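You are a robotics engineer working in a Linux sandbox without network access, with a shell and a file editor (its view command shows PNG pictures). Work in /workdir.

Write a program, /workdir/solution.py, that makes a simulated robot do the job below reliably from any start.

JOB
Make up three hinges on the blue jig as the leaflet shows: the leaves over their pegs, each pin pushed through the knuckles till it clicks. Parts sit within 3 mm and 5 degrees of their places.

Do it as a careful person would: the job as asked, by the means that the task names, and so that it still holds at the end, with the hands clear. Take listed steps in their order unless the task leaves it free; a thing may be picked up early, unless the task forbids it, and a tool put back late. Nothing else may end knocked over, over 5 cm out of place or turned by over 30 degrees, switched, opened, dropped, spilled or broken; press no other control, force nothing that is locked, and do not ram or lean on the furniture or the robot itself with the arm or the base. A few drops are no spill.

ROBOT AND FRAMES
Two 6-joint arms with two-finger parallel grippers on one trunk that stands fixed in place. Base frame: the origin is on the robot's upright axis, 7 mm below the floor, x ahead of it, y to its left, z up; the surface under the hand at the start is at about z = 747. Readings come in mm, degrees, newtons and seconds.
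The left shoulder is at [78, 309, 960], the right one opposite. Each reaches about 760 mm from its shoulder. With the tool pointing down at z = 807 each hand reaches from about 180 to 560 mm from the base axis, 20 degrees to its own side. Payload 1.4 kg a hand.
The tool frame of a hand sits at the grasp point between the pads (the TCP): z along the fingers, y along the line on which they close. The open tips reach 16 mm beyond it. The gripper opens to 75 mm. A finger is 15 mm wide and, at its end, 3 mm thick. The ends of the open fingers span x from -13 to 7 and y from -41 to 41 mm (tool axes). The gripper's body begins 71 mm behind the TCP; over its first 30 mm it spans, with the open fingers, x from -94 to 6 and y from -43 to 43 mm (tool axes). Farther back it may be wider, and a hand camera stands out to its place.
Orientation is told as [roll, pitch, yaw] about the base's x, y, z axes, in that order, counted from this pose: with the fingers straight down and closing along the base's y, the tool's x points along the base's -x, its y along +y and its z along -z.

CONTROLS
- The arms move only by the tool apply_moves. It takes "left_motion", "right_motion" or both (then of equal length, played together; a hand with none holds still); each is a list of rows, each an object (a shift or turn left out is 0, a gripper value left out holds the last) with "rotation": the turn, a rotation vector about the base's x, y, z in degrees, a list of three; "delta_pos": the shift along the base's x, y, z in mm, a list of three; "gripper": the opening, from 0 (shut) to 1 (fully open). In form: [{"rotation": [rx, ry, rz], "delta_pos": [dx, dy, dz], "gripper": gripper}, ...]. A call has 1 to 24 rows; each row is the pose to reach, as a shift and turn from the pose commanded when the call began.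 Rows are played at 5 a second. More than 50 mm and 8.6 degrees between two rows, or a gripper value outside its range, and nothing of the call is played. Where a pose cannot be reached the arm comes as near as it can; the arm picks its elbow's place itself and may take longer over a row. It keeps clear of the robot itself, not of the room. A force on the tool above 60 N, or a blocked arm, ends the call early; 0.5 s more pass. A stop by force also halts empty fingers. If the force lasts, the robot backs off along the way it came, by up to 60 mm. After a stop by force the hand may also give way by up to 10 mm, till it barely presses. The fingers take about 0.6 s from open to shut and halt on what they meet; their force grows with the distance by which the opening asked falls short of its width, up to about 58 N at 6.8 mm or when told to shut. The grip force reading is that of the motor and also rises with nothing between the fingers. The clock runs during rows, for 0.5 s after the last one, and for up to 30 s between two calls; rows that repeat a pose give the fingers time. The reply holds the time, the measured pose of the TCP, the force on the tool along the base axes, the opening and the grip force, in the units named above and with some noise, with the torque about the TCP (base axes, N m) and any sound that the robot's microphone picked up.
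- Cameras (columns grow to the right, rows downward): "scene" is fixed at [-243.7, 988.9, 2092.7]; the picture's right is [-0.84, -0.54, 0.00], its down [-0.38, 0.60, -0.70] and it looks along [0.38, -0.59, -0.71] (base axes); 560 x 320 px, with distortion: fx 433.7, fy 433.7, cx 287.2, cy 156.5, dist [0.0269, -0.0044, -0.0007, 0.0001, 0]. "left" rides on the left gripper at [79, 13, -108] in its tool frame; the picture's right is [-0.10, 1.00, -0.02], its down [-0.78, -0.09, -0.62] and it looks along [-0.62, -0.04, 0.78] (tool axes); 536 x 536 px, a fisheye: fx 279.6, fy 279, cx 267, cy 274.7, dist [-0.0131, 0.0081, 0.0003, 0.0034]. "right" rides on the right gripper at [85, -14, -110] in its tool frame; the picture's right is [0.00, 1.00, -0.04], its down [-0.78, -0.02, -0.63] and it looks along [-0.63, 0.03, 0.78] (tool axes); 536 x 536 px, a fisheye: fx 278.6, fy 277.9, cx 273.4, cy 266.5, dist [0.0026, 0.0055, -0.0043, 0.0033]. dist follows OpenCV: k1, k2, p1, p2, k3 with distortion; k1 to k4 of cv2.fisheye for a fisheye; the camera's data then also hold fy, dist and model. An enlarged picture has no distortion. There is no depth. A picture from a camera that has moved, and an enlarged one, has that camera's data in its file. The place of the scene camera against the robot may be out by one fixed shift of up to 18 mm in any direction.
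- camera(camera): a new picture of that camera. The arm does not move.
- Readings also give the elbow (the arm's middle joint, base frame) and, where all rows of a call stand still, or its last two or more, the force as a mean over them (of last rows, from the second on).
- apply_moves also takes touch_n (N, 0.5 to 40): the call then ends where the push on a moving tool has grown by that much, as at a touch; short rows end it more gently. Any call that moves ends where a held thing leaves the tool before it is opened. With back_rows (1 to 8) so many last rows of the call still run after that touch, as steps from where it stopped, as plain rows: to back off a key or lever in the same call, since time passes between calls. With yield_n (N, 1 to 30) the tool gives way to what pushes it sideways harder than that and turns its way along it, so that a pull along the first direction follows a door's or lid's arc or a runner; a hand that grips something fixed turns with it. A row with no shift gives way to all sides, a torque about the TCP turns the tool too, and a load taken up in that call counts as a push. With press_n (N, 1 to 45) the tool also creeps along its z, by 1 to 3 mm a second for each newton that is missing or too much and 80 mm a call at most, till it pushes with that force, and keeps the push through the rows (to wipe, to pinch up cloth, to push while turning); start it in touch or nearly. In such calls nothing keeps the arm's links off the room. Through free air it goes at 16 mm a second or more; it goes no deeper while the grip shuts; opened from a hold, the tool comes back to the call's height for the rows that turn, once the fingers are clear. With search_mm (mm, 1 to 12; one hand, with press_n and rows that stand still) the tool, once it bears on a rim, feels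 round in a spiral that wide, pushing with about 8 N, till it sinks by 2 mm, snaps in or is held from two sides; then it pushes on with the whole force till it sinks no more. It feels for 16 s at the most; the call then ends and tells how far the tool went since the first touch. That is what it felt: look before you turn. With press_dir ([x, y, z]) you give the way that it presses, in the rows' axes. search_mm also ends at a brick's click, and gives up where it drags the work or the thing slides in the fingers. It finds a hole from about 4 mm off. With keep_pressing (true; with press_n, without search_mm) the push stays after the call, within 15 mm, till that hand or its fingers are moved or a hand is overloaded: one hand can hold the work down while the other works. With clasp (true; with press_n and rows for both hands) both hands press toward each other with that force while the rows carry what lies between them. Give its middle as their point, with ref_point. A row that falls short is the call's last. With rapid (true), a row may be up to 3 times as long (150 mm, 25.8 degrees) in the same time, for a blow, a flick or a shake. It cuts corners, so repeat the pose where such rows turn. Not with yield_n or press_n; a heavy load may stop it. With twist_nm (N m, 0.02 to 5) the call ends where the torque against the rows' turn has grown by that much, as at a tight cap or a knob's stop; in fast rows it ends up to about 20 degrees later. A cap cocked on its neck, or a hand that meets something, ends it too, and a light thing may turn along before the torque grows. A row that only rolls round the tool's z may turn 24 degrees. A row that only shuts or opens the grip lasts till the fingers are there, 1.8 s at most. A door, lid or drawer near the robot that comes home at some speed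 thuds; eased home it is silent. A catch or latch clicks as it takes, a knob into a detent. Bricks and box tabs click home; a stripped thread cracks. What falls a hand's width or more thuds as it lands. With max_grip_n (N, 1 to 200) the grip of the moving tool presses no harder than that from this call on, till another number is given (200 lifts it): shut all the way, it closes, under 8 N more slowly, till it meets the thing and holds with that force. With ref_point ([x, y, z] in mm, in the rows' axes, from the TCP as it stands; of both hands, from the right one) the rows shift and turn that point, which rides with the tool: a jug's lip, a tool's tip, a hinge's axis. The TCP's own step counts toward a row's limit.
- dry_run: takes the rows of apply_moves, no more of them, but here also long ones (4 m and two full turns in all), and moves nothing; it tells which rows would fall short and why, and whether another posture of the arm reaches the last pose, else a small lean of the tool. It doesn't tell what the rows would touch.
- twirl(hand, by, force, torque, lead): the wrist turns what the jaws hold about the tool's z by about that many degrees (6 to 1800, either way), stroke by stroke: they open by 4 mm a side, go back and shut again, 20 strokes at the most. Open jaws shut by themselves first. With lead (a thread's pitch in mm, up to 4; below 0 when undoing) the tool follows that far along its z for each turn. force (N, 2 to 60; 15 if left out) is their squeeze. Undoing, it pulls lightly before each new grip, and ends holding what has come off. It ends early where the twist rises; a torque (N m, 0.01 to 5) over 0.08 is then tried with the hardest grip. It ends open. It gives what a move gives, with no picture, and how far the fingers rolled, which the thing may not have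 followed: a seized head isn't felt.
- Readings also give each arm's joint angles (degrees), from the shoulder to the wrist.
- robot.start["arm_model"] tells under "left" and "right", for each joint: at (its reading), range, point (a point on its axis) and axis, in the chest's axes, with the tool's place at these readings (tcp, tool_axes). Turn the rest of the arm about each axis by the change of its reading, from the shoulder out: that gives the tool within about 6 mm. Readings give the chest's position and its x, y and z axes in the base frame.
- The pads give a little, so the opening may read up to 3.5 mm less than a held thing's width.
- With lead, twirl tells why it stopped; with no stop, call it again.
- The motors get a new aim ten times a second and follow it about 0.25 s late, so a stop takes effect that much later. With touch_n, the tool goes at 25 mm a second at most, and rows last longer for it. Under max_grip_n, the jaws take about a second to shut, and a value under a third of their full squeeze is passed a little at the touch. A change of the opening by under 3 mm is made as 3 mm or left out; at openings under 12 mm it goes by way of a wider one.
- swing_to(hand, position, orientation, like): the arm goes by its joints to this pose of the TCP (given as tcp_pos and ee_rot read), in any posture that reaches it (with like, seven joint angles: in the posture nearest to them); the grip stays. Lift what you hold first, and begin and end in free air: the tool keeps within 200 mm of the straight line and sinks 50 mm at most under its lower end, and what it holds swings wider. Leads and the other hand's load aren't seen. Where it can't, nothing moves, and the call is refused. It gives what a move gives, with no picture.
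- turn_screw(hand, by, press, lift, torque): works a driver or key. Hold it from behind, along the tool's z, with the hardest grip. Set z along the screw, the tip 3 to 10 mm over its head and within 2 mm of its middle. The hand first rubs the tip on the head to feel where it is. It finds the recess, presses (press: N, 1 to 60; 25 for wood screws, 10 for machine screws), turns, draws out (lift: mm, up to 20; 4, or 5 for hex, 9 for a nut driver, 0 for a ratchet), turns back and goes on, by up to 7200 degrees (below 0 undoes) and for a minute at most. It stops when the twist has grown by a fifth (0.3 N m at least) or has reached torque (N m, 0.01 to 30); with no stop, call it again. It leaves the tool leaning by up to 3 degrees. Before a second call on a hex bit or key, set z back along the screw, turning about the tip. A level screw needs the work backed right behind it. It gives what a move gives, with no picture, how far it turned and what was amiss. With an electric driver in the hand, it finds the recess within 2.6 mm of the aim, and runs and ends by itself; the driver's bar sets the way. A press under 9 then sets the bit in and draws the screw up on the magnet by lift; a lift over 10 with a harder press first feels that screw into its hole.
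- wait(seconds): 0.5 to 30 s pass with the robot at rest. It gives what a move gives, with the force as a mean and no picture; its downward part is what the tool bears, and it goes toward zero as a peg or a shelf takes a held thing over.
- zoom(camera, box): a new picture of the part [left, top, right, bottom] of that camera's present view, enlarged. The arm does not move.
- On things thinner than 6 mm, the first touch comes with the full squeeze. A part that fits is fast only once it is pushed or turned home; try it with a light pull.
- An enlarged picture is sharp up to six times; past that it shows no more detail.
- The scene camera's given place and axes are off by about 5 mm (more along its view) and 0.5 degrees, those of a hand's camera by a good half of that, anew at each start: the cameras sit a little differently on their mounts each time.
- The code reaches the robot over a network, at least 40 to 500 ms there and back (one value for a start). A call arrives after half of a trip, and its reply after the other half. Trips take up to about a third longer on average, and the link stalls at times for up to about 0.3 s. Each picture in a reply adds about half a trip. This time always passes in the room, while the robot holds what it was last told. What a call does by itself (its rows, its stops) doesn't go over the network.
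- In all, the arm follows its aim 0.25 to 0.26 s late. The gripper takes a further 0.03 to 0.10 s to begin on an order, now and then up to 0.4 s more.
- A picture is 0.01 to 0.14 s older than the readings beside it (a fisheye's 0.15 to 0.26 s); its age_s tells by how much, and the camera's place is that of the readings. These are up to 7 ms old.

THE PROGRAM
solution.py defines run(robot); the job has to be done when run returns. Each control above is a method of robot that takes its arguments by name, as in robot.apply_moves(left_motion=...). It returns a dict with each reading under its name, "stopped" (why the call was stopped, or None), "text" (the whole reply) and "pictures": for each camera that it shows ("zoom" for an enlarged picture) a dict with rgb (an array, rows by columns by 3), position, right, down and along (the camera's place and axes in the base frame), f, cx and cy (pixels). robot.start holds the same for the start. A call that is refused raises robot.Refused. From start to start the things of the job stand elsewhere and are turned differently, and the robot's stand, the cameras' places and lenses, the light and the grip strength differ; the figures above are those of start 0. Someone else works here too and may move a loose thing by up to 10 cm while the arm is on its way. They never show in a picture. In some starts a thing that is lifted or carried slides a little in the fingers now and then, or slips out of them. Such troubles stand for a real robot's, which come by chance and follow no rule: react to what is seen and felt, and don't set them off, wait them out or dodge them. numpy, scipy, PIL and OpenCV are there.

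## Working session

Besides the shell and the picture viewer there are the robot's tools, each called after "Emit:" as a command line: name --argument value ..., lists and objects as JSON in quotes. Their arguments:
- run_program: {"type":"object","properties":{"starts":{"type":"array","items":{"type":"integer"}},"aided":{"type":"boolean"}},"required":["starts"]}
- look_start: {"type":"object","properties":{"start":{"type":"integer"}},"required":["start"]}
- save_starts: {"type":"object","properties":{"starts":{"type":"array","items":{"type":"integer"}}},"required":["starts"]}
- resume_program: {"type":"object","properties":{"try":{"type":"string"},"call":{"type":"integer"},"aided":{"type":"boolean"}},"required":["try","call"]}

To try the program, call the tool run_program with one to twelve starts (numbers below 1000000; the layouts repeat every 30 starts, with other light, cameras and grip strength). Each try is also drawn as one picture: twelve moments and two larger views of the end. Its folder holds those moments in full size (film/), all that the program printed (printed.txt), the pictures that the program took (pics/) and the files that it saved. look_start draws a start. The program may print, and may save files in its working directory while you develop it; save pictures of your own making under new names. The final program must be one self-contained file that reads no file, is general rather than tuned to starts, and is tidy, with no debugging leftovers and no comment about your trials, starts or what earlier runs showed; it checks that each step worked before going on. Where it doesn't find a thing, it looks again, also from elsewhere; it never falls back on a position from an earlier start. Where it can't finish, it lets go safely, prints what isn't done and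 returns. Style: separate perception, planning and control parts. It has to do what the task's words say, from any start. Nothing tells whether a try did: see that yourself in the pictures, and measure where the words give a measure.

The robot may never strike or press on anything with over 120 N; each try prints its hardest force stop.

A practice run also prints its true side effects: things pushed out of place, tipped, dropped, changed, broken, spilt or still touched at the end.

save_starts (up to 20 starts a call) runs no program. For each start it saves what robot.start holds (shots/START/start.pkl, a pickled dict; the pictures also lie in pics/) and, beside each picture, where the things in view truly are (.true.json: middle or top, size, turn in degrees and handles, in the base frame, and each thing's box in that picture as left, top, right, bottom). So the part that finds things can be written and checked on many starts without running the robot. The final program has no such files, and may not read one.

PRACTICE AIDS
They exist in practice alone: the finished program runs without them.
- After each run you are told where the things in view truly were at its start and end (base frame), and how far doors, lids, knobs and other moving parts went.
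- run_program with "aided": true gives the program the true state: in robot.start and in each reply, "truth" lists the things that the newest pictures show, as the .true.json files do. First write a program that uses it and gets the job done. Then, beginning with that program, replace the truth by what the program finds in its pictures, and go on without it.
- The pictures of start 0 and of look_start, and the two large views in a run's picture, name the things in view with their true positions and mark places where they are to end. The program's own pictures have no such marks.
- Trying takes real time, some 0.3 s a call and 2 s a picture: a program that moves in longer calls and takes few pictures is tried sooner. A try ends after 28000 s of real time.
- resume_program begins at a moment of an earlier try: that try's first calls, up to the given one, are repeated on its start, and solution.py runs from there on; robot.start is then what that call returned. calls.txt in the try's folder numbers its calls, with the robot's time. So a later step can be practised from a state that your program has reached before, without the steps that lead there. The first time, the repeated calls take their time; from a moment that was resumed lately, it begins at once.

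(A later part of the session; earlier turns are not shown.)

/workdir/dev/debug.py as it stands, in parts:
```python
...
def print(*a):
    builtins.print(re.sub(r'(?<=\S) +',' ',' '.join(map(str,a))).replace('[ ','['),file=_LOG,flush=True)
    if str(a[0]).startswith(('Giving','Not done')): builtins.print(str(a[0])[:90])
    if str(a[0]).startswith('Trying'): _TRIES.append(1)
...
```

```bash
cd /workdir && cat src/60_plan.py src/70_arm.py
```

```text
# ======================================================================================
# Planning
# ======================================================================================

JOINT_LOW = np.array([-100.0, -30.0, 24.0, -85.0, -80.0, -114.0])
JOINT_HIGH = np.array([100.0, 110.0, 150.0, 85.0, 80.0, 114.0])
STIFFNESS = np.array([80.0, 80.0, 80.0, 10.0, 10.0, 10.0])  # N m per radian
MOST_GIVE = 26.0  # degrees by which a joint may be loaded before the arm counts as blocked
HOVER = 45.0  # height above a part from which it is looked at
PUSH = np.array([1.0, 0.0, -0.13])  # along the pin, and a little down to keep the hinge on its pegs
MOST_PUSH = 40.0  # N


def tool_pose(position, yaw=0.0, pitch=0.0, roll=0.0):
    """Fingers down, tipped forward by the pitch, then leant by the roll and turned by the yaw."""
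    return pose(rot("z", yaw) @ rot("x", roll) @ rot("y", -pitch) @ FINGERS_DOWN, position)


def tool_values(T):
    yaw, roll, pitch = Rotation.from_matrix(T[:3, :3] @ FINGERS_DOWN).as_euler("ZXY", degrees=True)
    return np.r_[T[:3, 3], yaw, -pitch, roll]


def glide(A, B, pace):
    """Tool poses from A to B, at most pace mm apart, easing in and out."""
    start, way = tool_values(A), tool_values(B) - tool_values(A)
    rows = int(np.ceil(1.3 * max(np.linalg.norm(way[:3]) / pace, np.linalg.norm(way[3:]) / min(6.5, pace / 2), 0.5)))
    shares = np.arange(1, rows + 1) / rows
    values = start + np.outer(shares - 0.3 * np.sin(2 * np.pi * shares) / (2 * np.pi), way)
    return [tool_pose(v[:3], *v[3:]) for v in values]


def lifted(T, height):
    """The tool pose drawn back upward, along the faces of the fingers."""
    return shift(*height * unit([0, 0, 1] - T[2, 1] * T[:3, 1])) @ T


def give(q, side, force, point):
    """By how many degrees the joints give when a point of the tool pushes with this force."""
    here = apply(forward(q, side), point)
    levers = [(apply(forward(q + step, side), point) - here) / np.radians(0.1) for step in 0.1 * np.eye(6)]
    return np.degrees(np.dot(levers, force) / 1000 / STIFFNESS)


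def strength(T, side, seat):
    """How hard a hand at the tool pose T can push a pin into this seat."""
    return min(MOST_PUSH, MOST_GIVE / np.abs(give(joints(T, side), side, seat[:3, :3] @ PUSH, (0, 0, 8))).max())


def leeway(T, side, calibration):
    """By how many degrees the joints keep within their ranges at this true tool pose."""
    true = joints(T, side)
    read = true - calibration.errors[side][:6]
    return min((read - JOINT_LOW).min(), (JOINT_HIGH - read).min(), true[2] - JOINT_LOW[2])


def viewpoint(position, yaw, pitch, side, calibration):
    """The nearest reachable thing to this tool pose: pitched further, or else drawn back."""
    inward = unit((shoulder(side) - position) * [1, 1, 0])
    for back, more in itertools.product(range(0, 400, 15), range(0, 19, 3)):
        T = tool_pose(position + back * inward, yaw, min(pitch + more, 38))
        if leeway(T, side, calibration) > 12:
            return T
    return None


def finger_span(pitch, height):
    """How far a pitched finger reaches behind and ahead of its lowest corner, up to a height above it."""
    tip = (FINGER_FRONT - FINGER_BACK) * rot("y", -pitch)[::2, 0]
    return -height * np.tan(np.radians(pitch)), tip[0] + max(0.0, (height - tip[1]) * np.tan(np.radians(41 - pitch)))


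class Grasp:
    """A way for one hand to hold a part: a leaf across its width, a pin by its head."""

    def __init__(self, kind, side, yaw, pitch, scale):
        self.side, self.pitch, self.best_pitch, self.failures = side, pitch, 15 if kind == PIN else 20, 0
        low, high = scale * np.array((PLATE_INNER, PLATE_OUTER) if kind == TWO else EXTENT[kind][1])
        self.width = high - low
        if kind == PIN:
            corner = [-finger_span(pitch, 8.0)[1] - 1.2, 0.0, -4.8]
        else:
            corner = [-np.mean(finger_span(pitch, 12.0)) * np.cos(np.radians(yaw)), (low + high) / 2, -1.5]
        self.tool = shift(*corner) @ tool_pose((0, 0, 0), yaw, pitch) @ shift(-FINGER_FRONT, 0, -FINGER_END)
        if kind == ONE:  # the finger on the knuckle keeps above the other leaf's plate
            self.tool = shift(y=low) @ pose(rot("x", 4.5)) @ shift(y=-low) @ self.tool

    def cost(self, T, calibration):
        """How awkward this grasp is on a part at T; infinite if the arm can't do it."""
        yaw, pitch, roll = tool_values(T @ self.tool)[3:]
        if abs(yaw) > 140 or abs(roll) > 40 or not -25 < pitch < 52:
            return np.inf
        room = min(leeway(shift(z=z) @ T @ self.tool, self.side, calibration) for z in (0, HOVER))
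        if room < 0:
            return np.inf
        return (1.0 + self.failures + ((self.pitch - self.best_pitch) / 20) ** 2 + 0.4 * max(0, pitch - 40)
                + 4 * max(0, 1 - room / 15) ** 2)


class DrivingGrasp(Grasp):
    """A deep, flat grasp on the head of a pin that sticks out of its hinge.  It spares the wrist."""

    def __init__(self, side, pitch, roll, scale):
        super().__init__(PIN, side, 0, pitch, scale)
        self.roll = roll
        self.tool = tool_pose((-2.5, 0, -0.5), 0, pitch, roll) @ shift(-FINGER_BACK, 0, -FINGER_END)

    def cost_to_push(self, seat, need, calibration):
        """How awkward this grasp is for pushing a pin into the seat with the needed force."""
        poses = [shift(z=z) @ seat @ shift(x) @ self.tool for x, z in ((0, 0), (-45, 0), (-45, HOVER))]
        room = min(leeway(T, self.side, calibration) for T in poses)
        lack = max(0.0, need - min(strength(T, self.side, seat) for T in poses[:2]))
        return (2 * self.failures + lack + 0.1 * self.pitch + 0.05 * abs(self.roll)
                + 4 * max(0, 1 - room / 15) ** 2 + 1000 * (room < 0))


def grasps_for(kind, scale):
    return [Grasp(kind, side, yaw, pitch, scale) for side in SIDES
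            for yaw in ((0,) if kind == PIN else (0, 180)) for pitch in range(10, 51, 5)]


class Bench:
    """What is known of the work: the jig, the loose parts, and the (kind, station) of those fitted."""

    def __init__(self):
        self.calibration = Calibration()
        self.loose, self.fitted, self.racks = [], set(), []
        self.proud = {}  # by how much the pin of a station still sticks out
        self.mirages = []  # what looked like parts but proved to be none

    def seat(self, kind, station, jig=None):
        """Where a part of this kind belongs."""
        offset = (-LEAF_HALF, STATION_Y[station], KNUCKLE) if kind == PIN else (0, STATION_Y[station], 0)
        return (self.calibration.jig if jig is None else jig) @ shift(*self.calibration.scale * np.array(offset))

    def seated(self, kind, station, jig=None):
        out = self.proud.get(station, 0.0) if kind == PIN else 0.0
        return Part(kind, self.seat(kind, station, jig) @ shift(-out), self.calibration.scale)

    def leaves(self, station, jig):
        return [self.seated(kind, station, jig) for kind in (TWO, ONE) if (kind, station) in self.fitted]

    def vacant(self, kind):
        return [station for station in STATION_Y if (kind, station) not in self.fitted]

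    def missing(self, kind):
        return sum(part.kind == kind for part in self.loose) < len(self.vacant(kind))

    def knows(self, part):
        return (any(part.is_like(other) for other in self.loose + [self.seated(*seat) for seat in self.fitted])
                or sum(part.is_like(other) for other in self.mirages) > 2)

    def note(self, part):
        """Take note of a part that has been found, be it loose or a pin that sticks in a hinge."""
        for station in self.vacant(PIN) if part.kind == PIN else ():
            tip = apply(inv(self.seat(PIN, station)) @ part.pose, (PIN_LENGTH * part.scale, 0, 0))
            if 3 < tip[0] < 85 and np.hypot(*tip[1:]) < 5 and len(self.leaves(station, None)) == 2:
                self.fitted.add((PIN, station))
                self.proud[station] = PIN_LENGTH * part.scale - tip[0]
                return
        self.loose.append(part)

    def doubt(self, kind):
        """Forget the loose parts of this kind, so that they are looked for anew."""
        self.mirages += [part for part in self.loose if part.kind == kind]
        self.loose = [part for part in self.loose if part.kind != kind]

    def jig_shape(self):
        """The jig with the leaves that are on it."""
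        leaves = [leaf_solids(kind, STATION_Y[station]) for kind, station in sorted(self.fitted) if kind != PIN]
        return Shape(sum(leaves, JIG.solids), JIG.spacing)

    def spots(self):
        """Places on the table in front of the jig."""
        level = TABLE * self.calibration.scale
        return apply(self.calibration.jig, [(x, y, level) for x in (-115, -150) for y in range(-100, 101, 50)])

    def is_free(self, spot):
        return all(np.linalg.norm((spot - point)[:2]) > 100 for point in self.racks + [p.middle for p in self.loose])


class Routes:
    """Plans how parts of one kind get to the jig: directly, or laid down on the way and taken anew."""

    def __init__(self, kind, bench):
        self.kind, self.bench, self.grasps = kind, bench, grasps_for(kind, bench.calibration.scale)
        rest = shift(z=HEAD * bench.calibration.scale if kind == PIN else 0.0)
        stops = [flat(*spot, yaw) @ rest for spot in bench.spots() for yaw in range(-180, 180, 20)]
        to_jig, scale = inv(bench.calibration.jig), bench.calibration.scale
        self.stops = [T for T in stops if Part(kind, to_jig @ T, scale).corners[:, 0].max() < -62]
        self.at_stops = np.array([self.costs(T) for T in self.stops])

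    def costs(self, T):
        return np.array([grasp.cost(T, self.bench.calibration) for grasp in self.grasps])

    def nearest_stop(self, start, hold, side):
        """The free stop to which a hand best takes a part that it holds at the start."""
        def effort(T):
            step = step_between(start, T)
            room = leeway(T @ inv(hold), side, self.bench.calibration)
            return not self.bench.is_free(T[:3, 3]), max(0, 10 - room), np.linalg.norm(step * [1, 1, 1, 3, 3, 3])

        return min(self.stops, key=effort)

    def first_leg(self, start, goal):
        """The cheapest route's cost, its first grasp, and its first stop (None if that is the goal)."""
        at_stops = self.at_stops + [[0.0 if self.bench.is_free(T[:3, 3]) else np.inf] for T in self.stops]
        at_start, direct = self.costs(start), self.costs(goal)
        onward = direct
        for _ in range(2):
            by_stop = at_stops + (at_stops + onward).min(1, keepdims=True) + 1.0
            onward = np.minimum(direct, by_stop.min(0))
        best = np.argmin(at_start + onward)
        stop = None if direct[best] <= onward[best] else self.stops[by_stop[:, best].argmin()]
        return at_start[best] + onward[best], self.grasps[best], stop

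    def next_leg(self):
        """The next leg of the cheapest way to share the parts out: part, station, grasp and stop, or None.

        A part that lies on top of something goes first.
        """
        parts = [part for part in self.bench.loose if part.kind == self.kind]
        stations, pads = self.bench.vacant(self.kind), self.bench.calibration.jig[2, 3]
        legs = {(part, n): self.first_leg(part.pose, self.bench.seat(self.kind, n)) for part in parts for n in stations}
        count = min(len(parts), len(stations))
        shares = [list(zip(some, order)) for some in itertools.combinations(parts, count)
                  for order in itertools.permutations(stations, count)]
        share = min(shares, key=lambda pairs: sum(min(legs[pair][0], 100.0) for pair in pairs))

        def rank(pair):
            return legs[pair][0] - 50 * (tilt(pair[0].pose) > 6 or pair[0].middle[2] > pads - 1)

        pair = min(share, key=rank, default=None)
        return pair + legs[pair][1:] if pair and np.isfinite(legs[pair][0]) else None


# ======================================================================================
# Control: one arm
# ======================================================================================

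LAG = np.array([0.1, 0.28, 0.12, 0.08, 0.1, 0.1])  # friction holds each joint back by this
MOST_ROWS = 24


class Mishap(Exception):
    """A step did not turn out as it should."""


class Arm:
    """One arm with its gripper and camera.  Poses asked for and told are true ones, not readings."""

    def __init__(self, robot, side, calibration):
        self.robot, self.side, self.calibration, self.clicked = robot, side, calibration, False
        self.note(robot.start)
        self.command, self.opening, self.trim = self.reading, FULL_GAP, np.zeros(6)
        self.lens = Picture(robot.start["pictures"][side])
        calibration.mounts[side] = inv(self.lens.read_pose) @ self.reading

    @property
    def tool(self):
        return self.calibration.true(self.reading, self.side)

    @property
    def mount(self):
        return self.calibration.mounts[self.side]

    def note(self, reply):
        turned = Rotation.from_euler("xyz", reply[f"{self.side}_ee_rot"], degrees=True).as_matrix()
        self.reading = pose(turned @ FINGERS_DOWN, reply[f"{self.side}_tcp_pos"])
        self.gap = reply[f"{self.side}_finger_gap"]

    def call(self, control, **arguments):
        try:
            reply = control(**arguments)
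        except self.robot.Refused as refusal:
            raise Mishap(f"a call was refused: {refusal}") from refusal
        self.clicked |= bool(re.search("heard:.*(snap|click)", reply["text"]))
        return reply

    def play(self, commands):
        """Send a row for each commanded pose."""
        for first in range(0, len(commands), MOST_ROWS):
            batch = commands[first:first + MOST_ROWS]
            steps = [step_between(self.command, T).tolist() for T in batch]
            rows = [{"delta_pos": s[:3], "rotation": s[3:], "gripper": float(self.opening / FULL_GAP)} for s in steps]
            reply = self.call(self.robot.apply_moves, **{f"{self.side}_motion": rows})
            self.note(reply)
            self.command = batch[-1]
            if reply["stopped"] or "out of reach" in reply["text"]:
                self.command, self.trim = self.reading, np.zeros(6)
                if reply["stopped"]:
                    raise Mishap(reply["stopped"])
                return

    def move(self, *waypoints, pace=30.0, force=(0, 0, 0), point=(0, 0, 0)):
        """Go through the tool poses at some mm a row, aiming past the last by the joints' lag and give."""
        wanted = [self.calibration.reading(T, self.side) for T in waypoints]
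        goal = joints(wanted[-1], self.side)
        way = goal - joints(([self.reading] + wanted)[-2], self.side)
        beyond = self.trim + LAG * np.tanh(way / 0.2) + give(goal, self.side, force, point)
        wanted[-1] = forward(goal + beyond, self.side)
        rows = [T for A, B in zip([self.command] + wanted, wanted) for T in glide(A, B, pace)]
        self.play(rows + rows[-1:])

    def settle(self, T, tolerance, tries=8, point=(0, 0, 0)):
        """Correct the pose till a point of the tool is within the tolerance (x, y, z) of its aim."""
        goal = joints(self.calibration.reading(T, self.side), self.side)
        for _ in range(tries):
            if (np.abs(apply(T, point) - apply(self.tool, point)) < tolerance).all():
                return
            self.move(T, pace=4.0)
            self.trim = np.clip(0.8 * self.trim + 0.3 * (goal - joints(self.reading, self.side)), -0.4, 0.4)

    def travel(self, T, height):
        """Go to T, by way of the given height unless it lies straight above or below; True if it got there."""
        ends = self.tool, T
        over = [shift(z=max(0.0, height - end[2, 3])) @ end for end in ends]
        near = np.linalg.norm((T - ends[0])[:2, 3]) < 12 and np.linalg.norm(step_between(*ends)[3:]) < 10
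        self.trim = np.zeros(6)
        self.move(*[top for top, end in zip(over, ends) if not near and end[2, 3] < height - 5], T)
        astray = step_between(self.command, self.reading)
        if np.linalg.norm(astray[:3]) > 9 or np.linalg.norm(astray[3:]) > 2.2:
            self.command = self.reading
        if np.linalg.norm(self.tool[:3, 3] - T[:3, 3]) > 8:
            self.move(T)
        return np.linalg.norm(self.tool[:3, 3] - T[:3, 3]) < 12

    def grip(self, opening):
        self.opening = opening
        self.play([self.command] * 3)

    def look(self, points=None):
        """A picture from the hand's camera, enlarged round the given points if there are any."""
        camera = self.tool @ inv(self.mount)
        if points is None:
            data = self.call(self.robot.camera, camera=self.side)["pictures"][self.side]
        else:
            frame = self.lens.frame(apply(inv(camera), points))
            data = self.call(self.robot.zoom, camera=self.side, box=frame)["pictures"]["zoom"]
        return Sight(Picture(data), camera, (hand_shape(self.gap), self.mount, 1.2), self.calibration.scale)
```

```bash
cd /workdir && cat src/75_scout.py; cat dev/debug.py dev/lib.py
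```

```text
# ======================================================================================
# Control: getting about and looking round
# ======================================================================================

TABLE_GUESS = 750.0
TRAVEL_HEIGHT = 46.0  # of the grasp point above the pads

# Looks are (position, yaw, pitch) of the left hand, mirrored for the right: the first in the
# base frame, the others about the jig or about the place where something went missing.
FIRST_LOOKS = [((450, 150, 930), 0, 25), ((420, 0, 950), -15, 20), ((400, 280, 980), 0, 20)]
JIG_LOOKS = [((-90, 60, 130), 0, 12), ((-50, 95, 80), -40, 5), ((-40, 70, 60), 20, 22), ((0, 97, 45), 0, 20),
             ((-10, 0, 50), 0, 22)]
PART_LOOKS = [((10, 310, 100), 0, 15), ((-80, 280, 70), 0, 12)]
FURTHER_LOOKS = [((x, y, 90), 0, 10) for y in (220, 380, 60, 500) for x in (30, -70, -170)]
NEAR_LOOKS = [((0, 0, 100), 0, 12), ((-40, 40, 75), -20, 10), ((25, -30, 80), 15, 15)]


class Scout:
    """Moves the hands about, one at a time, and keeps the bench up to date with what they see."""

    def __init__(self, robot):
        self.bench = Bench()
        self.calibration = self.bench.calibration
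        self.arms = {side: Arm(robot, side, self.calibration) for side in SIDES}
        self.arm, self.random = self.arms["left"], np.random.default_rng(0)

    @property
    def scale(self):
        return self.calibration.scale

    def park(self, side):
        arm, home = self.arms[side], tool_pose((250, 480 * SIDES[side], 960))
        if np.linalg.norm(arm.tool[:3, 3] - home[:3, 3]) > 70:
            arm.travel(home, min(900, arm.tool[2, 3] + 70))

    def use(self, side):
        """Work with the open hand of that side from now on, with the other one out of its way."""
        for other in SIDES.keys() - {side}:
            self.park(other)
        self.arm = self.arms[side]
        self.arm.opening = FULL_GAP

    def sides(self):
        """Both sides, the one in use first."""
        return sorted(SIDES, key=lambda side: side != self.arm.side)

    def travel(self, T):
        if not self.arm.travel(T, self.calibration.jig[2, 3] + TRAVEL_HEIGHT):
            raise Mishap(f"the {self.arm.side} arm did not get where it was sent")

    def go_to_look(self, look, origin):
        (position, yaw, pitch), sign = look, SIDES[self.arm.side]
        T = viewpoint(apply(origin, np.multiply(position, (1, sign, 1))), heading(origin) + sign * yaw, pitch,
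                      self.arm.side, self.calibration)
        if T is not None:
            self.arm.travel(T, T[2, 3])

    def discover_jig(self):
        for look, side in itertools.product(FIRST_LOOKS, SIDES):
            self.use(side)
            self.go_to_look(look, np.eye(4))
            sight = self.arm.look()
            fit = find_jig(sight, TABLE_GUESS)
            if fit:
                self.calibration.add(side, self.arm.reading, inv(sight.camera) @ fit.pose, 0.15)
                return
        raise Mishap("the jig is not to be seen")

    def find_fingers(self):
        """Measure where the camera sits on its hand, from the fingertips over the bare table."""
        arm, fits = self.arm, []
        for y in (95, 20, 170):
            self.go_to_look(((-190, y, 110), 0, 0), self.calibration.jig)
            sight = arm.look(apply(arm.tool, [(0, -40, 8), (0, 40, 8)]))
            fits.append(Fit(sight.picture, hand_shape(FULL_GAP), arm.mount, (3, 2, 4, 0.2, 0.2, 0.2, 0)))
            if fits[-1].score > CLEAR_FIT:
                break
        self.calibration.mounts[arm.side] = max(fits, key=lambda fit: fit.score).pose

    def calibrate(self):
        """Learn the arm's errors by looking at the jig from several postures."""
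        self.find_fingers()
        near_half = list(itertools.product(JIG_X, SIDES[self.arm.side] * np.array([-30, JIG_HALF]), [PAD_FOOT]))
        for look in JIG_LOOKS:
            jig = self.calibration.jig
            self.go_to_look(look, jig)
            sight = self.arm.look()
            fits = [sight.fit(JIG, jig, (5, 6, 4, 1.5, 1.5, 1.5, 2), rounds=3), find_jig(sight, jig[2, 3] + PAD_FOOT)]
            jig = max(filter(None, fits), key=lambda fit: fit.score).pose
            sight = self.arm.look(apply(jig, self.scale * np.array(near_half)))
            fit = sight.fit(JIG, jig, (1, 1, 1, 0.7, 1.5, 0.5, 2), rounds=3)
            if fit.score > FAIR_FIT:
                self.calibration.add(self.arm.side, self.arm.reading, inv(sight.camera) @ fit.pose, 1.0)

    def scan(self, kinds):
        """Look for parts of these kinds from here, and have a closer look at each that is new."""
        sight, pads = self.arm.look(), self.calibration.jig[2, 3]
        for pins in sorted({kind == PIN for kind in kinds}):
            for guess in spot_parts(sight, np.r_[self.arm.tool[:2, 3], pads - 11], 170, pins)[:6]:
                if not self.bench.knows(guess) and any(self.bench.missing(k) for k in kinds if (k == PIN) == pins):
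                    part = identify(self.arm.look(guess.corners), guess, pads)
                    if part and not self.bench.knows(part) and self.bench.missing(part.kind):
                        self.bench.note(part)

    def search(self, kinds, place=None):
        """Look round the given place, then everywhere, till no part of these kinds is missing."""
        looks = []
        if place is not None:
            nearer = min(SIDES, key=lambda side: np.linalg.norm(place - shoulder(side)) - 60 * (side == self.arm.side))
            looks += [(nearer, look, shift(*place[:2], self.calibration.jig[2, 3])) for look in NEAR_LOOKS]
        for group in (PART_LOOKS, FURTHER_LOOKS):
            looks += [(side, look, self.calibration.jig) for side in self.sides() for look in group]
        for side, look, origin in looks:
            if not any(self.bench.missing(kind) for kind in kinds):
                return
            self.use(side)
            self.go_to_look(look, origin @ shift(*self.random.uniform(-8, 8, 3)))  # never twice the same view
            self.scan(kinds)

    def survey(self):
        self.discover_jig()
        for side in self.sides():
            self.use(side)
            self.calibrate()
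        self.search(STEPS)
        self.bench.racks = [part.middle for part in self.bench.loose]

    def locate_jig(self, sight, guess, slack, covers=()):
        """The jig's pose as this camera sees it from here, or None."""
        for widening in (1, 2.5):
            fit = sight.fit(self.bench.jig_shape(), guess, widening * np.array(slack), covers, rounds=3)
            if fit.score > FAIR_FIT:
                break
        return fit.pose if fit.score > POOR_FIT else None

    def round_station(self, station, jig, half_width=40):
        """Points that frame a station."""
        corners = [(x, y, z) for x, z in ((-48, TABLE), (35, 12)) for y in (-half_width, half_width)]
        return apply(self.bench.seat(TWO, station, jig), self.scale * np.array(corners))




# ---------------- development logging (not part of the final program)
import pickle, re, traceback, builtins, time as _time
np.set_printoptions(precision=2,suppress=True,linewidth=200)
_LOG=open('dev.txt','w')
def print(*a):
    builtins.print(re.sub(r'(?<=\S) +',' ',' '.join(map(str,a))).replace('[ ','['),file=_LOG,flush=True)
    if str(a[0]).startswith(('Giving','Not done')): builtins.print(str(a[0])[:90])
    if str(a[0]).startswith('Trying'): _TRIES.append(1)
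_TRIES=[]
class _Spy:
    def __init__(s,robot): s.r=robot; s.start=robot.start; s.Refused=robot.Refused; s.n=0; s.log=[]; s.t=0; s.truth=None
    def __getattr__(s,name):
        def call(**kw):
            r=getattr(s.r,name)(**kw); s.n+=1; s.t=r.get('time',s.t)
            if r.get('pictures') and r.get('truth'): s.truth=r['truth']
            odd=[l for l in r['text'].split('\n') if not re.match(r'time|(left|right)_|chest|(left|right) joints allow|stops so far',l) and (name not in('camera','zoom') or 'heard' in l)]
            if odd: print(f'      [{s.n}]',odd)
            s.log.append((s.n,name,kw,{k:v for k,v in r.items() if k not in('pictures',)})); return r
        return call
_FITS=[]; _spy=None
def _name(shape): return {id(v):k for k,v in SHAPES.items()}.get(id(shape),'jig')
_fit=Sight.fit
def _fit2(self,shape,guess,slack,others=(),rounds=2,**kw):
    f=_fit(self,shape,guess,slack,others,rounds,**kw)
    if rounds>1 and hasattr(self,'n'): _FITS.append(dict(n=self.n,name=_name(shape),guess=guess,slack=slack,pose=f.pose,score=f.score,share=f.share,doubt=f.doubt,others=[(p.kind,p.pose) for p in others]))
    return f
Sight.fit=_fit2
_SIGHTS={}
_look=Arm.look
def _look2(self,points=None):
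    v=_look(self,points); v.n=_spy.n; _SIGHTS[v.n]=dict(side=self.side,camera=v.camera,gap=self.gap,mount=self.mount,scale=v.scale,reading=self.reading,jig=self.calibration.jig,zoom=points is not None); return v
Arm.look=_look2
def _trace(cls,name,show):
    f=getattr(cls,name)
    def g(self,*a,**k):
        n=_spy.n; nf=len(_FITS); r=None; self._known=list(self.bench.loose)
        try: r=f(self,*a,**k); return r
        finally:
            try: txt=show(self,r,*a)
            except Exception as e: txt='-'
            print(f'[{n+1}-{_spy.n}] {_spy.t:.0f}s {name}',txt,' '.join(f"{x['name'][0]}{x['score']*100:.0f}" for x in _FITS[nf:][-14:]))
    setattr(cls,name,g)
def _rel(job,T): return offset(job.calibration.jig,T).round(0).astype(int)
_trace(Scout,'calibrate',lambda s,r:f'{s.arm.side} scale {s.scale:.3f} jig {s.calibration.jig[:3,3].round()} {heading(s.calibration.jig):.1f} err {s.calibration.errors[s.arm.side][:6].round(1)}')
_trace(Scout,'scan',lambda s,r,*a:s.arm.side+''.join(f' {p.kind[:3]}{_rel(s,p.pose)}' for p in s.bench.loose if p not in s._known))
_trace(Fitter,'pick',lambda s,r,p,g:f'{p.kind[:3]} {g.side} p{g.pitch} at {_rel(s,p.pose)} gap-width {s.arm.gap-g.width:.1f} hold {offset(np.eye(4),g.tool@s.hold).round(1) if s.hold is not None else None}')
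_trace(Fitter,'lower',lambda s,r,T:f'{_rel(s,T)} -> {_rel(s,s.bench.loose[-1].pose)}')
_trace(Fitter,'place_leaf',lambda s,r,n:f'{s.kind[:3]} {n}')
_trace(Fitter,'place_pin',lambda s,r,n:f'{n}')
_trace(Fitter,'drive_pin',lambda s,r,n:f'{n}')
_trace(Fitter,'review',lambda s,r,n:f'{n}')
_run=run; _JOB=[]
_init=Fitter.__init__
def _init2(self,robot): _init(self,robot); _JOB.append(self)
Fitter.__init__=_init2
def run(robot):
    global _spy
    _spy=_Spy(robot); t=_time.process_time()
    try: _run(_spy)
    except Exception: builtins.print(traceback.format_exc()[-200:]); print(traceback.format_exc())
    finally:
        c=_JOB[0].calibration
        pickle.dump(dict(log=_spy.log,fits=_FITS,sights=_SIGHTS,truth=robot.start.get('truth'),cal=(c.errors,c.mounts,c.jig,c.scale),start={k:v for k,v in robot.start.items() if k!='pictures'}),open('log.pkl','wb')); print('cpu',round(_time.process_time()-t)); builtins.print('retries',len(_TRIES))
import os; os.environ["OPENBLAS_NUM_THREADS"]="1"
import sys,pickle,glob,time,os
for f in sorted(glob.glob('/workdir/src/*.py')): exec(compile(open(f).read(),f,'exec'))
exec(open('/workdir/dev/shapefit.py').read().split('\n',2)[2])
exec(open('/workdir/dev/fit2.py').read().split('\n',1)[1].split("def fingers")[0])
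S=[0,1,2,3,5,6,7,8,9,10,11,14]
def things(h): t=h['truth']; return t['things'] if isinstance(t,dict) else t

import json
from PIL import Image
class Run:
    def __init__(s,name):
        s.dir=glob.glob(f'/workdir/runs/{name}')[0]; d=pickle.load(open(s.dir+'/log.pkl','rb')); s.__dict__.update(d)
        files=[f for f in sorted(glob.glob(s.dir+'/pics/*.png'),key=lambda f:int(os.path.basename(f).split('_')[0])) if not os.path.basename(f).startswith('000')]
        s.files=dict(zip(sorted(s.sights)[::-1],files[::-1])); s.calls={n:(name,kw,r) for n,name,kw,r in s.log}
    def sight(s,n):
        d=json.load(open(s.files[n][:-4]+'.json')); d['rgb']=np.array(Image.open(s.files[n]).convert('RGB')); h=s.sights[n]
        v=Sight(Picture(d),h['camera'],(hand_shape(h['gap']),h['mount'],1.2),h['scale']); v.n=n; return v
    def shape(s,f):
        return SHAPES.get(f['name'],JIG)
    def show(s,n,scale=1,gain=1.6,guess=False,fits=True):
        v=s.sight(n); it=[(s.shape(f).scaled(v.scale),inv(v.camera)@f['guess' if guess else 'pose']) for f in s.fits if f['n']==n and fits]
        im=draw(v.picture,it,scale,gain=gain); cv2.putText(im,str(n),(4,16),0,.5,(255,255,0)); return im
```

```bash
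cd /workdir && cat src/80_job.py
```

```text
# ======================================================================================
# Control: the job
# ======================================================================================

MOST_LEGS, MOST_DEAD_ENDS = 30, 2
MOST_DRIVES = 4  # fresh grasps on a pin that sticks
NUDGES = [(0, 0), (0, 0), (0.6, 0), (-0.6, 0), (0, 0.6), (0, -0.6), (1.1, 0), (-1.1, 0)]  # of the aim, try by try


def offset(seat, T):
    """Shift and turn of T from the seat, in the seat's axes."""
    return step_between(np.eye(4), inv(seat) @ T)


class Fitter(Scout):
    """Takes the parts to the jig and fits them."""

    def __init__(self, robot):
        super().__init__(robot)
        self.routes = {}
        self.drives, self.withstood = dict.fromkeys(STATION_Y, 0), dict.fromkeys(STATION_Y, 0.0)
        self.unchecked = []  # stations that a mishap may have disturbed
        self.dead_ends = 0
        self.kind, self.hold = None, None  # what is being fitted, and its pose in the tool's frame while held
        self.last_place = None  # where a part went missing

    @property
    def held(self):
        return Part(self.kind, self.arm.tool @ self.hold, self.scale)

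    def driving_grasps(self):
        return [DrivingGrasp(side, pitch, roll, self.scale)
                for side in SIDES for pitch in range(20, 51, 5) for roll in range(-30, 31, 15)]

    def carry(self, T, pace, **push):
        """Move the held part to the pose T."""
        self.arm.move(T @ inv(self.hold), pace=pace, **push)

    def view_held(self, also=()):
        """Measure how the part lies in the hand, and return the picture."""
        if self.arm.gap < 3:
            raise Mishap(f"the {self.kind} has slipped out of the hand")
        sight = self.arm.look(np.r_[self.held.corners, np.reshape(also, (-1, 3))])
        fits = []
        for slack in (CLOSE_SLACK[self.kind], SLIP_SLACK[self.kind]):
            fits.append(sight.fit(SHAPES[self.kind], self.held.pose, slack, rounds=3))
            if fits[-1].score > CLEAR_FIT:
                break
        fit = max(fits, key=lambda fit: fit.score)
        if fit.score < POOR_FIT:
            raise Mishap(f"the {self.kind} is not seen in the hand")
        self.hold = inv(self.arm.tool) @ fit.pose
        return sight

    def approach(self, T, covers):
        """Bring the tool to T, near the jig, and return the jig's rough pose as seen from there."""
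        self.travel(T)
        jig = self.locate_jig(self.arm.look(), self.calibration.jig, (3, 4, 3, 0.7, 0.7, 0.7, 0), covers)
        return self.calibration.jig if jig is None else jig

    def bring(self, T):
        """Approach with the held part, to the pose T."""
        return self.approach(T @ inv(self.hold), [Part(self.kind, T, self.scale)])

    def view_jig(self, station, jig):
        """The jig's pose, from a picture that reaches past both fingers."""
        seen = self.locate_jig(self.arm.look(self.round_station(station, jig, 120)), jig, JIG_SLACK, [self.held])
        if seen is None:
            raise Mishap("the jig does not look as it should")
        return seen

    def line_up(self, station, jig):
        """Measure both the held part and the jig from here, and return the jig's pose."""
        sight = self.view_held(self.round_station(station, jig))
        jig = self.view_jig(station, jig)
        fit = sight.fit(self.bench.jig_shape(), jig, FINE_SLACK, [self.held])
        print("   fine", round(fit.score, 2), offset(self.bench.seat(self.kind, station, jig), self.bench.seat(self.kind, station, fit.pose)).round(2))
        return fit.pose if fit.score > FAIR_FIT else jig

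    # ----- taking up and laying down

    def take_hold(self, part, grasp, covers=()):
        """From above the part, close the fingers on it."""
        arm = self.arm
        arm.opening = grasp.width + 9
        for rise in (0.0, 1.2, -1.0, 2.0):
            arm.move(lifted(part.pose @ grasp.tool, 15), pace=12)
            arm.settle(lifted(part.pose @ grasp.tool, 15), (1.5, 1.5, 2), tries=3)
            fit = arm.look(part.corners).fit(SHAPES[part.kind], part.pose, CLOSE_SLACK[part.kind], covers, rounds=3)
            if fit.score < POOR_FIT:
                raise Mishap(f"the {part.kind} has moved")
            part.pose = pose(part.pose[:3, :3], fit.pose[:3, 3]) if covers else fit.pose
            T = lifted(part.pose @ grasp.tool, rise)
            arm.move(T, pace=5)
            arm.settle(T, (1.5, 1.5, 0.6), tries=5)
            arm.grip(0.0)
            if abs(arm.gap - grasp.width + 1.3) < 1.8:
                self.hold = inv(arm.tool) @ part.pose
                return
            arm.grip(max(arm.gap, grasp.width) + 9)
        grasp.failures += 1
        raise Mishap(f"the fingers do not close on the {part.kind}")

    def pick(self, part, grasp):
        self.use(grasp.side)
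        self.bench.loose.remove(part)
        self.travel(shift(z=HOVER) @ part.pose @ grasp.tool)
        seen = identify(self.arm.look(part.corners), part, self.calibration.jig[2, 3])
        if not seen or not seen.is_like(part):
            self.bench.mirages.append(part)
            self.scan([part.kind])
            raise Mishap(f"the {part.kind} does not lie where it was seen")
        self.take_hold(seen, grasp)
        self.arm.move(shift(z=25) @ self.arm.tool, pace=8)
        self.view_held()

    def let_go(self):
        self.hold = None
        self.arm.grip(min(FULL_GAP, max(self.arm.gap, 8) + 9))
        self.arm.move(lifted(self.arm.tool, HOVER - 10), pace=10)

    def lay_down(self, T):
        """Lay the held part on the table."""
        self.travel(shift(z=15) @ T @ inv(self.hold))
        self.view_held()
        self.lower(T)

    def lower(self, T):
        """Lower the held part till it rests near T, and let go of it."""
        for height in range(3, -14, -2):
            self.carry(shift(z=height) @ T, 4)
            if self.held.pose[2, 3] - T[2, 3] - height > 3.5:
                break
        self.bench.loose.append(self.held)
        self.let_go()

    # ----- the leaves

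    def place_leaf(self, station):
        """Put the held leaf over its pegs."""
        clear = (2 * KNUCKLE if self.kind == ONE else PEG_HEIGHT) * self.scale
        jig = self.bring(shift(z=32) @ self.bench.seat(self.kind, station))
        for nudge in NUDGES:
            self.carry(shift(z=clear + 5) @ self.bench.seat(self.kind, station, jig), 8)
            jig = self.line_up(station, jig)
            seat = self.bench.seat(self.kind, station, jig)
            self.arm.settle(seat @ shift(*nudge, clear + 1.5) @ inv(self.hold), (0.5, 0.5, 1.0))
            self.carry(seat @ shift(*nudge, clear - 5), 2)
            if offset(seat, self.held.pose)[2] < clear - 1.5:
                self.carry(seat @ shift(z=0.5), 2)
                if offset(seat, self.held.pose)[2] < PEG_HEIGHT * self.scale - 2:
                    self.let_go()
                    self.inspect_leaf(station, jig)
                    return
        raise Mishap(f"the {self.kind} does not go over its pegs")

    # ----- the pins

    def place_pin(self, station):
        before = shift(-PIN_LENGTH * self.scale - 14)
        jig = self.bring(shift(z=25) @ self.bench.seat(PIN, station) @ before)
        try:
            jig = self.feed_pin(station, jig)
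        except Mishap:
            self.carry(self.bench.seat(PIN, station, jig) @ before, 6)
            raise
        self.push_pin(station, jig)

    def feed_pin(self, station, jig):
        """Feed the tip of the held pin into the first knuckle, and return the jig's pose as seen from there."""
        length = PIN_LENGTH * self.scale
        for up, across in NUDGES:
            self.carry(self.bench.seat(PIN, station, jig) @ shift(-length - 10), 6)
            jig = self.line_up(station, jig)
            seat = self.bench.seat(PIN, station, jig)
            self.arm.settle(seat @ shift(-length - 4, across, up) @ inv(self.hold), (1.5, 0.6, 0.6),
                            point=apply(self.hold, (length, 0, 0)))
            self.carry(seat @ shift(-length + 4, across, up), 2)
            self.carry(seat @ shift(-length + 17), 3)
            loaded = self.view_jig(station, jig)
            tip = offset(self.bench.seat(PIN, station, loaded), self.held.pose @ shift(length))
            print("   entered?", tip.round(1), offset(seat, self.held.pose @ shift(length)).round(1))
            if tip[0] > 7 and np.hypot(*tip[1:3]) < 3.5:
                return loaded
        raise Mishap("the pin does not find the bore")

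    def push_pin(self, station, jig):
        """Push the held pin along the bore with a slowly growing force, till it clicks or the arm can't push harder."""
        arm, seat = self.arm, self.bench.seat(PIN, station, jig)
        arm.clicked, arm.trim, force, gap = False, np.zeros(6), 0.0, arm.gap
        x = offset(seat, self.held.pose)[0]
        self.bench.fitted.add((PIN, station))
        self.bench.proud[station] = -x
        try:
            for _ in range(130):
                if arm.clicked or x > 14 or arm.gap < gap - 1.5 or force > strength(arm.tool, arm.side, seat):
                    break
                self.carry(seat @ shift(x + 2), 3, force=force * seat[:3, :3] @ PUSH, point=apply(self.hold, (-6, 0, 0)))
                gone = offset(seat, self.held.pose)[0] - x
                print("   push", round(force, 1), offset(seat, self.held.pose).round(1))
                if _ % 6 == 5: arm.look(self.round_station(station, jig))
                x, force = x + gone, max(0.0, force + 0.18 * (4 - gone))
            self.carry(seat @ shift(min(0.0, x - 2 - force / 5)), 8)
        finally:
            self.withstood[station] = max(force, self.withstood[station])
            self.let_go()
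        self.inspect_pin(station, jig)

    def drive_pin(self, station):
        """Take a stronger hold of a pin that sticks out, and push it on."""
        seat, need = self.bench.seat(PIN, station), min(MOST_PUSH, self.withstood[station] + 10)
        grasp = min(self.driving_grasps, key=lambda grasp: grasp.cost_to_push(seat, need, self.calibration))
        grasp.failures += 1
        print("   drive", grasp.side, grasp.pitch, grasp.roll)
        self.use(grasp.side)
        self.arm.clicked = False
        jig = self.approach(shift(z=HOVER) @ self.bench.seated(PIN, station).pose @ grasp.tool, [])
        self.inspect_pin(station, jig)
        if station in self.bench.proud:
            self.take_hold(self.bench.seated(PIN, station, jig), grasp, self.bench.leaves(station, jig))
            out = self.bench.seated(PIN, station, np.eye(4)).pose
            self.push_pin(station, self.held.pose @ inv(out))
        grasp.failures -= station not in self.bench.proud

    # ----- checking

    def view_station(self, station, jig):
        """A picture of a station through the open fingers, and the jig's pose in it."""
        self.arm.grip(FULL_GAP)
        expected = self.bench.seated(self.kind, station, jig)
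        sight = self.arm.look(np.r_[self.round_station(station, jig, 55), expected.corners])
        seen = self.locate_jig(sight, jig, JIG_SLACK, [expected])
        return sight, jig if seen is None else seen

    def inspect_leaf(self, station, jig):
        """Check that the leaf just fitted at this station is in its place."""
        sight, jig = self.view_station(station, jig)
        seat = self.bench.seat(self.kind, station, jig)
        fit = sight.fit(SHAPES[self.kind], seat, SEATED_SLACK[self.kind], self.bench.leaves(station, jig), rounds=3)
        print("   seated?", round(fit.score, 2), offset(seat, fit.pose).round(1))
        if fit.score < POOR_FIT or np.abs(offset(seat, fit.pose)).max() > 2.0:
            raise Mishap(f"the {self.kind} of the {station} hinge is not in its place")
        self.bench.fitted.add((self.kind, station))

    def inspect_pin(self, station, jig):
        """See whether the pin of this station is in its bore, and by how much it sticks out."""
        sight, jig = self.view_station(station, jig)
        seat = self.bench.seat(PIN, station, jig)
        guesses = [Part(PIN, seat @ shift(-out), self.scale) for out in range(0, 71, 7)]
        score, pin = best_match(sight, guesses, SEATED_SLACK[PIN], 2, self.bench.leaves(station, jig))
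        print("   seated?", round(score, 2), offset(seat, pin.pose).round(1))
        self.bench.proud.pop(station, None)
        if score < 0.4 or np.hypot(*offset(seat, pin.pose)[1:3]) > 4:
            self.bench.fitted.remove((PIN, station))
            raise Mishap(f"the pin of the {station} hinge is not in its bore")
        if offset(seat, pin.pose)[0] < (-3.0 if self.arm.clicked else -1.5):
            self.bench.proud[station] = -offset(seat, pin.pose)[0]

    def review(self, station):
        """Go and check again a part that was fitted before."""
        seat = self.bench.seat(TWO, station)
        grasp = min(self.routes[TWO].grasps, key=lambda grasp: grasp.cost(seat, self.calibration))
        self.use(grasp.side)
        jig = self.approach(seat @ shift(-15, 0, HOVER) @ grasp.tool, [])
        if self.kind == PIN:
            self.inspect_pin(station, jig)
        else:
            self.bench.fitted.remove((self.kind, station))
            self.inspect_leaf(station, jig)

    def recover(self):
        """After a mishap, get the hand empty and clear of everything."""
        if self.hold is not None and self.arm.gap > 3:
            stop = self.routes[self.kind].nearest_stop(self.held.pose, self.hold, self.arm.side)
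            self.travel(shift(z=15) @ stop @ inv(self.hold))
            self.lower(stop)
        elif self.hold is not None or self.arm.tool[2, 3] < self.calibration.jig[2, 3] + 20:
            self.let_go()

    # ----- the steps of the leaflet

    def next_leg(self):
        """Move one part of the present kind onward."""
        self.search([self.kind], self.last_place)
        leg = self.routes[self.kind].next_leg()
        if leg is None:
            self.dead_ends += 1
            self.bench.doubt(self.kind)
            return
        part, station, grasp, stop = leg
        self.pick(part, grasp)
        if stop is not None:
            self.lay_down(stop)
        elif self.kind == PIN:
            self.place_pin(station)
        else:
            self.place_leaf(station)

    def advance(self):
        """Do the next thing that the present step needs; False if there is none."""
        self.recover()
        sticking = [station for station in self.bench.proud if self.drives[station] < MOST_DRIVES]
        if sticking:
            self.drives[sticking[0]] += 1
            self.drive_pin(sticking[0])
        elif self.bench.vacant(self.kind) and self.dead_ends <= MOST_DEAD_ENDS:
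            self.next_leg()
        elif self.unchecked:
            self.review(self.unchecked.pop())
        else:
            return False
        return True

    def do_step(self, kind):
        """Fit all three parts of one kind."""
        self.kind, self.dead_ends, self.last_place = kind, 0, None
        self.routes[kind] = Routes(kind, self.bench)
        for _ in range(MOST_LEGS):
            try:
                if not self.advance():
                    break
            except Mishap as mishap:
                print(f"Trying again: {mishap}")
                self.last_place = self.arm.tool[:3, 3]
                self.unchecked = [station for station in STATION_Y if (kind, station) in self.bench.fitted]
        if self.bench.vacant(kind):
            raise Mishap(f"not every {kind} could be fitted")

    def withdraw(self):
        """Put down what is held and take both hands away."""
        for action in (self.recover, lambda: self.park("left"), lambda: self.park("right")):
            with contextlib.suppress(Mishap):
                action()


def run(robot):
    fitter = Fitter(robot)
    try:
        fitter.survey()
        for kind in STEPS:
            fitter.do_step(kind)
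    except Mishap as mishap:
        print(f"Giving up: {mishap}")
    fitter.withdraw()
    for kind in STEPS:
        for station in fitter.bench.vacant(kind):
            print(f"Not done: the {kind} of the {station} hinge")
    for station, out in fitter.bench.proud.items():
        print(f"Not done: the pin of the {station} hinge sticks out by {out:.0f} mm")
```

```bash
cd /workdir && ls runs/016_start1 && for s in 1 6; do echo "=== $s"; grep -v '^ *\(push\|fine\)' runs/016_start$s/dev.txt | cut -c1-170 | tail -n +8 | head -70; done
```

```text
calls.txt
dev.txt
film
film.png
log.pkl
pics
printed.txt
solution.py
=== 1
[65-83] 118s place_leaf two left j68 t79 j69 j75 j80 t78
[84-98] 142s pick two right p30 at [26 -354 -13 0 0 166] gap-width -1.2 hold [0.2 0. -2.1 0.2 0.1 0. ] t91 t89 t90
Trying again: INJECTED drop
[104-105] 152s scan right two[-21 -254 -27 8 -8 -89] t73 t72
[106-118] 171s pick two right p20 at [-21 -254 -27 8 -8 -89] gap-width -1.2 hold [-0.4 -0. -1.5 -0.1 -0.2 -0. ] t74 t76 t77
[119-120] 177s place_leaf two right 
Trying again: INJECTED drop
[124-125] 181s scan right two[-33 -205 -23 2 -4 -48] t84
[126-133] 193s pick two right p20 at [-33 -205 -23 2 -4 -48] gap-width -1.0 hold [0.4 -0.1 -0.1 -0.4 -0.3 0.4] t84 t80 t73
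   seated? 0.83 [-0.7 0.3 0.4 -0.1 0.1 -0. ]
[134-151] 213s place_leaf two right j72 t87 j72 j84 j85 t83
[153-154] 216s scan right two[0 -101 0 0 -30 177] o40 t58
[155-204] 295s pick two right p20 at [0 -101 0 0 -30 177] gap-width 9.4 hold None t42 t57 t56 t56 t57 t56
Trying again: the fingers do not close on the two-knuckle leaf
[208-210] 301s scan right o42 o59 o41 o57
[212-216] 308s scan right t35 t84 o41 o48 t30 o34 o34 o44
[218-222] 320s scan right t43 t58 o36 o54 o31 t47 o38 o66
[224-226] 332s scan right t46 o67 t41 o52
[228-228] 339s scan right 
[231-232] 348s scan left two[52 220 -11 0 0 -1] t82
[233-243] 361s pick two left p30 at [52 220 -11 0 0 -1] gap-width -1.2 hold [-0.2 0.1 -0.5 -0.1 0.1 -0.1] t82 t85 t87
   seated? 0.78 [-0.2 0.3 0.3 0. 0.1 -0.1]
[244-262] 382s place_leaf two middle j70 t84 j64 j78 j78 t78
   seated? 0.83 [-0.6 0.3 0.3 -0.1 0.1 0. ]
[263-268] 396s review right j72 j85 t83
   seated? 0.81 [-0.5 -0. 0.1 -0.2 0.1 -0.2]
[269-274] 410s review left j69 j81 t81
[275-287] 433s pick one right p25 at [45 -207 -13 0 0 0] gap-width -0.8 hold [0.2 -0.4 1.6 -0.8 0.1 -0. ] o89 o89 o88
[288-289] 437s place_leaf one middle 
Trying again: INJECTED drop
[293-294] 442s scan right one[6 -66 -4 -170 -1 0] o61 o72
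[295-307] 462s pick one right p30 at [46 -267 -13 0 0 0] gap-width -0.8 hold [0.8 -0.2 -0.6 -0.1 -0.1 -0. ] o89 o89 o87
[308-309] 466s place_leaf one left 
Trying again: INJECTED drop
[313-316] 471s scan right one[30 -151 -17 15 0 0] o61 o64 o46 o56 o83
[317-358] 523s pick one right p25 at [30 -151 -17 15 0 0] gap-width 9.1 hold None o82 o79 o83 o76 o23
Trying again: the one-knuckle leaf has moved
[362-363] 528s scan right one[46 -127 -16 0 0 1] o78
[364-376] 544s pick one right p25 at [46 -127 -16 0 0 1] gap-width -0.8 hold [0.3 -0.2 -0.7 -0.1 -0.1 0. ] o76 o75 o86
   seated? 0.81 [-0.8 -0.5 0.4 -0.1 0.2 0.1]
[377-395] 564s place_leaf one right j67 o82 j65 j64 j70 o81
[396-405] 582s pick one left p20 at [46 362 -11 0 -1 177] gap-width -0.8 hold [0. -0.3 -0.2 -0.2 0.2 -0.1] o82 o83 o83
[408-413] 594s lower [-115 100 -25 0 0 -132] -> [-116 102 -23 0 0 -132] 
[414-427] 616s pick one left p20 at [-116 102 -23 0 0 -132] gap-width -0.8 hold [0.1 0. -1.7 0.1 -0.1 -0.1] o81 o84 o88
   seated? 0.74 [0.3 0. 0.1 0.3 0. 0.1]
[428-452] 648s place_leaf one left j64 o80 j65 j79 o81 j64 j77 j75 o74
[456-457] 660s scan right one[5 -24 5 2 -178 -19] o59 o60
[459-460] 664s scan right one[8 -64 -5 1 16 -179] o53 o57
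[463-465] 669s scan right one[6 -64 -4 -169 -1 0] t62 o65 o58 o67
[461-465] 669s pick one right p20 at [8 -64 -5 1 16 -179] gap-width 32.3 hold None o58 o67 t62 o65 o58 o67
Trying again: the one-knuckle leaf does not lie where it was seen
   seated? 0.81 [-0.5 -0.4 0.3 0.2 0. -0. ]
[466-469] 680s review right j65 j68 o81
   seated? 0.79 [-0.3 0.3 1.1 1. 0.3 -0.1]
[470-475] 694s review left j64 j77 o79
Giving up: not every one-knuckle leaf could be fitted
Not done: the one-knuckle leaf of the middle hinge
Not done: the hinge pin of the left hinge
Not done: the hinge pin of the middle hinge
Not done: the hinge pin of the right hinge
cpu 108
=== 6
Trying again: INJECTED drop
[74-80] 118s scan left o34 o68 o37 o46 o37 o46 o38 o49 t33 t51 t37 t47
[82-84] 132s scan left o43 o52 o38 o46
[86-92] 140s scan left o38 o51 t40 t50 o34 o52 o36 o42 o36 o46 o30 o49
[94-95] 157s scan left t45 o61
[97-97] 162s scan left 
[100-100] 170s scan right 
[102-102] 173s scan right 
[105-109] 183s scan left o40 o68 t38 t49 o40 o49 o37 o47
[111-112] 192s scan left t35 t45
[114-114] 196s scan left 
[116-116] 200s scan left 
[118-118] 203s scan left 
[120-120] 205s scan left 
[122-125] 210s scan left o43 o54 o28 o43 o33 o44
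[127-132] 219s scan left o53 o55 t49 t50 t43 t45 o35 o41 t25 o43
[134-134] 232s scan left 
[136-137] 238s scan left t29 o40
[139-140] 243s scan left t34 o40
[142-142] 248s scan left 
[145-148] 256s scan right o40 t59 o38 o48 t31 o42
[150-150] 264s scan right 
[152-152] 267s scan right 
[154-154] 271s scan right 
[156-156] 274s scan right 
[158-158] 277s scan right 
[160-166] 282s scan right o37 o47 o37 o62 o45 o74 o36 o46 o39 o46 o37 o41
[168-173] 297s scan right two[3 58 -4 155 0 0] o38 t50 t29 o48 t44 t52 o34 o35 o26 t78
[174-182] 320s pick two right p20 at [42 -216 -15 0 1 166] gap-width -1.3 hold [-0.2 0. -0. -0.1 0.1 0.2] t88 t86 t85
Trying again: INJECTED drop
[188-189] 328s scan right two[24 -200 -13 0 0 174] t84
[190-200] 343s pick two right p20 at [58 -283 -14 0 1 171] gap-width -1.3 hold [0.4 0. 0.6 0.2 -0. 0.2] t88 t86 t84
[203-208] 358s lower [-115 -100 -25 0 0 -102] -> [-116 -101 -23 0 0 -102] 
[209-223] 384s pick two left p20 at [-116 -101 -23 0 0 -102] gap-width -1.3 hold [-0.8 0. -2. -0.2 -0. -0.1] t88 t88 t88
   seated? 0.85 [0.8 0.1 -0.6 6.1 0. 0. ]
[224-238] 406s place_leaf two middle j75 t92 j72 j77 j81 t85
Trying again: the two-knuckle leaf of the middle hinge is not in its place
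[240-241] 407s scan left two[1 2 1 1 -29 178] o35 t62
[242-294] 506s pick two right p20 at [1 2 1 1 -29 178] gap-width 8.4 hold None t37 t58 t55 t56 t56 t56
Trying again: the fingers do not close on the two-knuckle leaf
[298-304] 512s scan right o47 o54 o35 o42 o28 o48 t36 o72 t30 o68 o33 o42
[306-310] 528s scan right o43 o54 o33 o49 t33 o48 o35 o44
[312-313] 540s scan right two[1 -2 0 6 0 -1] t80
[314-326] 558s pick two right p20 at [1 -2 0 6 0 -1] gap-width -1.3 hold [-1.3 -0. -1.4 -0.4 0.2 0.2] t87 t84 t88
   seated? 0.86 [-0.3 -0.3 0.2 -0.2 0.1 -0. ]
[327-345] 581s place_leaf two right j71 t84 j68 j79 j82 t86
[346-355] 593s pick two right p15 at [24 -200 -13 0 0 174] gap-width -1.3 hold [1.1 0. -0.2 -0.1 -0.1 0.3] t87 t86 t84
[358-363] 608s lower [-115 -100 -25 0 0 -102] -> [-116 -100 -24 0 0 -102] 
[364-379] 635s pick two left p20 at [-116 -100 -24 0 0 -102] gap-width -1.3 hold [0. -0. -1.9 -0.1 0.2 -0.1] t88 t88 t89
   seated? 0.85 [0.7 0.2 -0.7 6.3 -0.2 -0. ]
[380-392] 655s place_leaf two middle j72 t91 j72 j75 j79 t85
Trying again: the two-knuckle leaf of the middle hinge is not in its place
[394-396] 657s scan left two[1 -100 -1 0 12 -179] t83 t59 t59
[401-404] 673s scan right o48 o57 o43 o54 t42 o65
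[397-404] 673s pick two right p15 at [1 -100 -1 0 12 -179] gap-width 44.7 hold None t46 t57 o48 o57 o43 o54 t42 o65
Trying again: the two-knuckle leaf does not lie where it was seen
[406-409] 686s scan right two[127 -109 -18 -20 20 -94] o46 o62 o45 o61 t42 t62
[411-416] 694s scan right two[-1 1 -1 6 0 0] t82 o47 o63 o43 o60 o34 o38 t44 o68
[418-421] 706s scan right o43 o59 o46 o62 o24 o41
[423-427] 715s scan right o50 o59 o45 o54 o35 t54 t31 o46
[429-429] 728s scan right 
[431-432] 730s scan right o44 o49
[435-437] 741s scan left t43 o62 o39 o67
[439-439] 748s scan left 
[442-443] 758s scan right o45 o60
[445-446] 763s scan right o32 o41
[448-448] 768s scan right 
[450-450] 772s scan right 
[452-452] 774s scan right 
[454-454] 777s scan right 
```

```bash
cd /workdir && ls runs/016_start1/film && python -c "
from PIL import Image
import glob
for s in (1,6,11,12,13,15,16):
    im=Image.open(f'runs/016_start{s}/film.png'); print(im.size)
"
```

```text
00_0s.png
01_23s.png
02_58s.png
03_85s.png
04_124s.png
05_159s.png
06_221s.png
07_280s.png
08_390s.png
09_486s.png
10_637s.png
11_701s.png
(1280, 1000)
(1280, 1000)
(1280, 1000)
(1280, 1000)
(1280, 1000)
(1280, 1000)
(1280, 1000)
```

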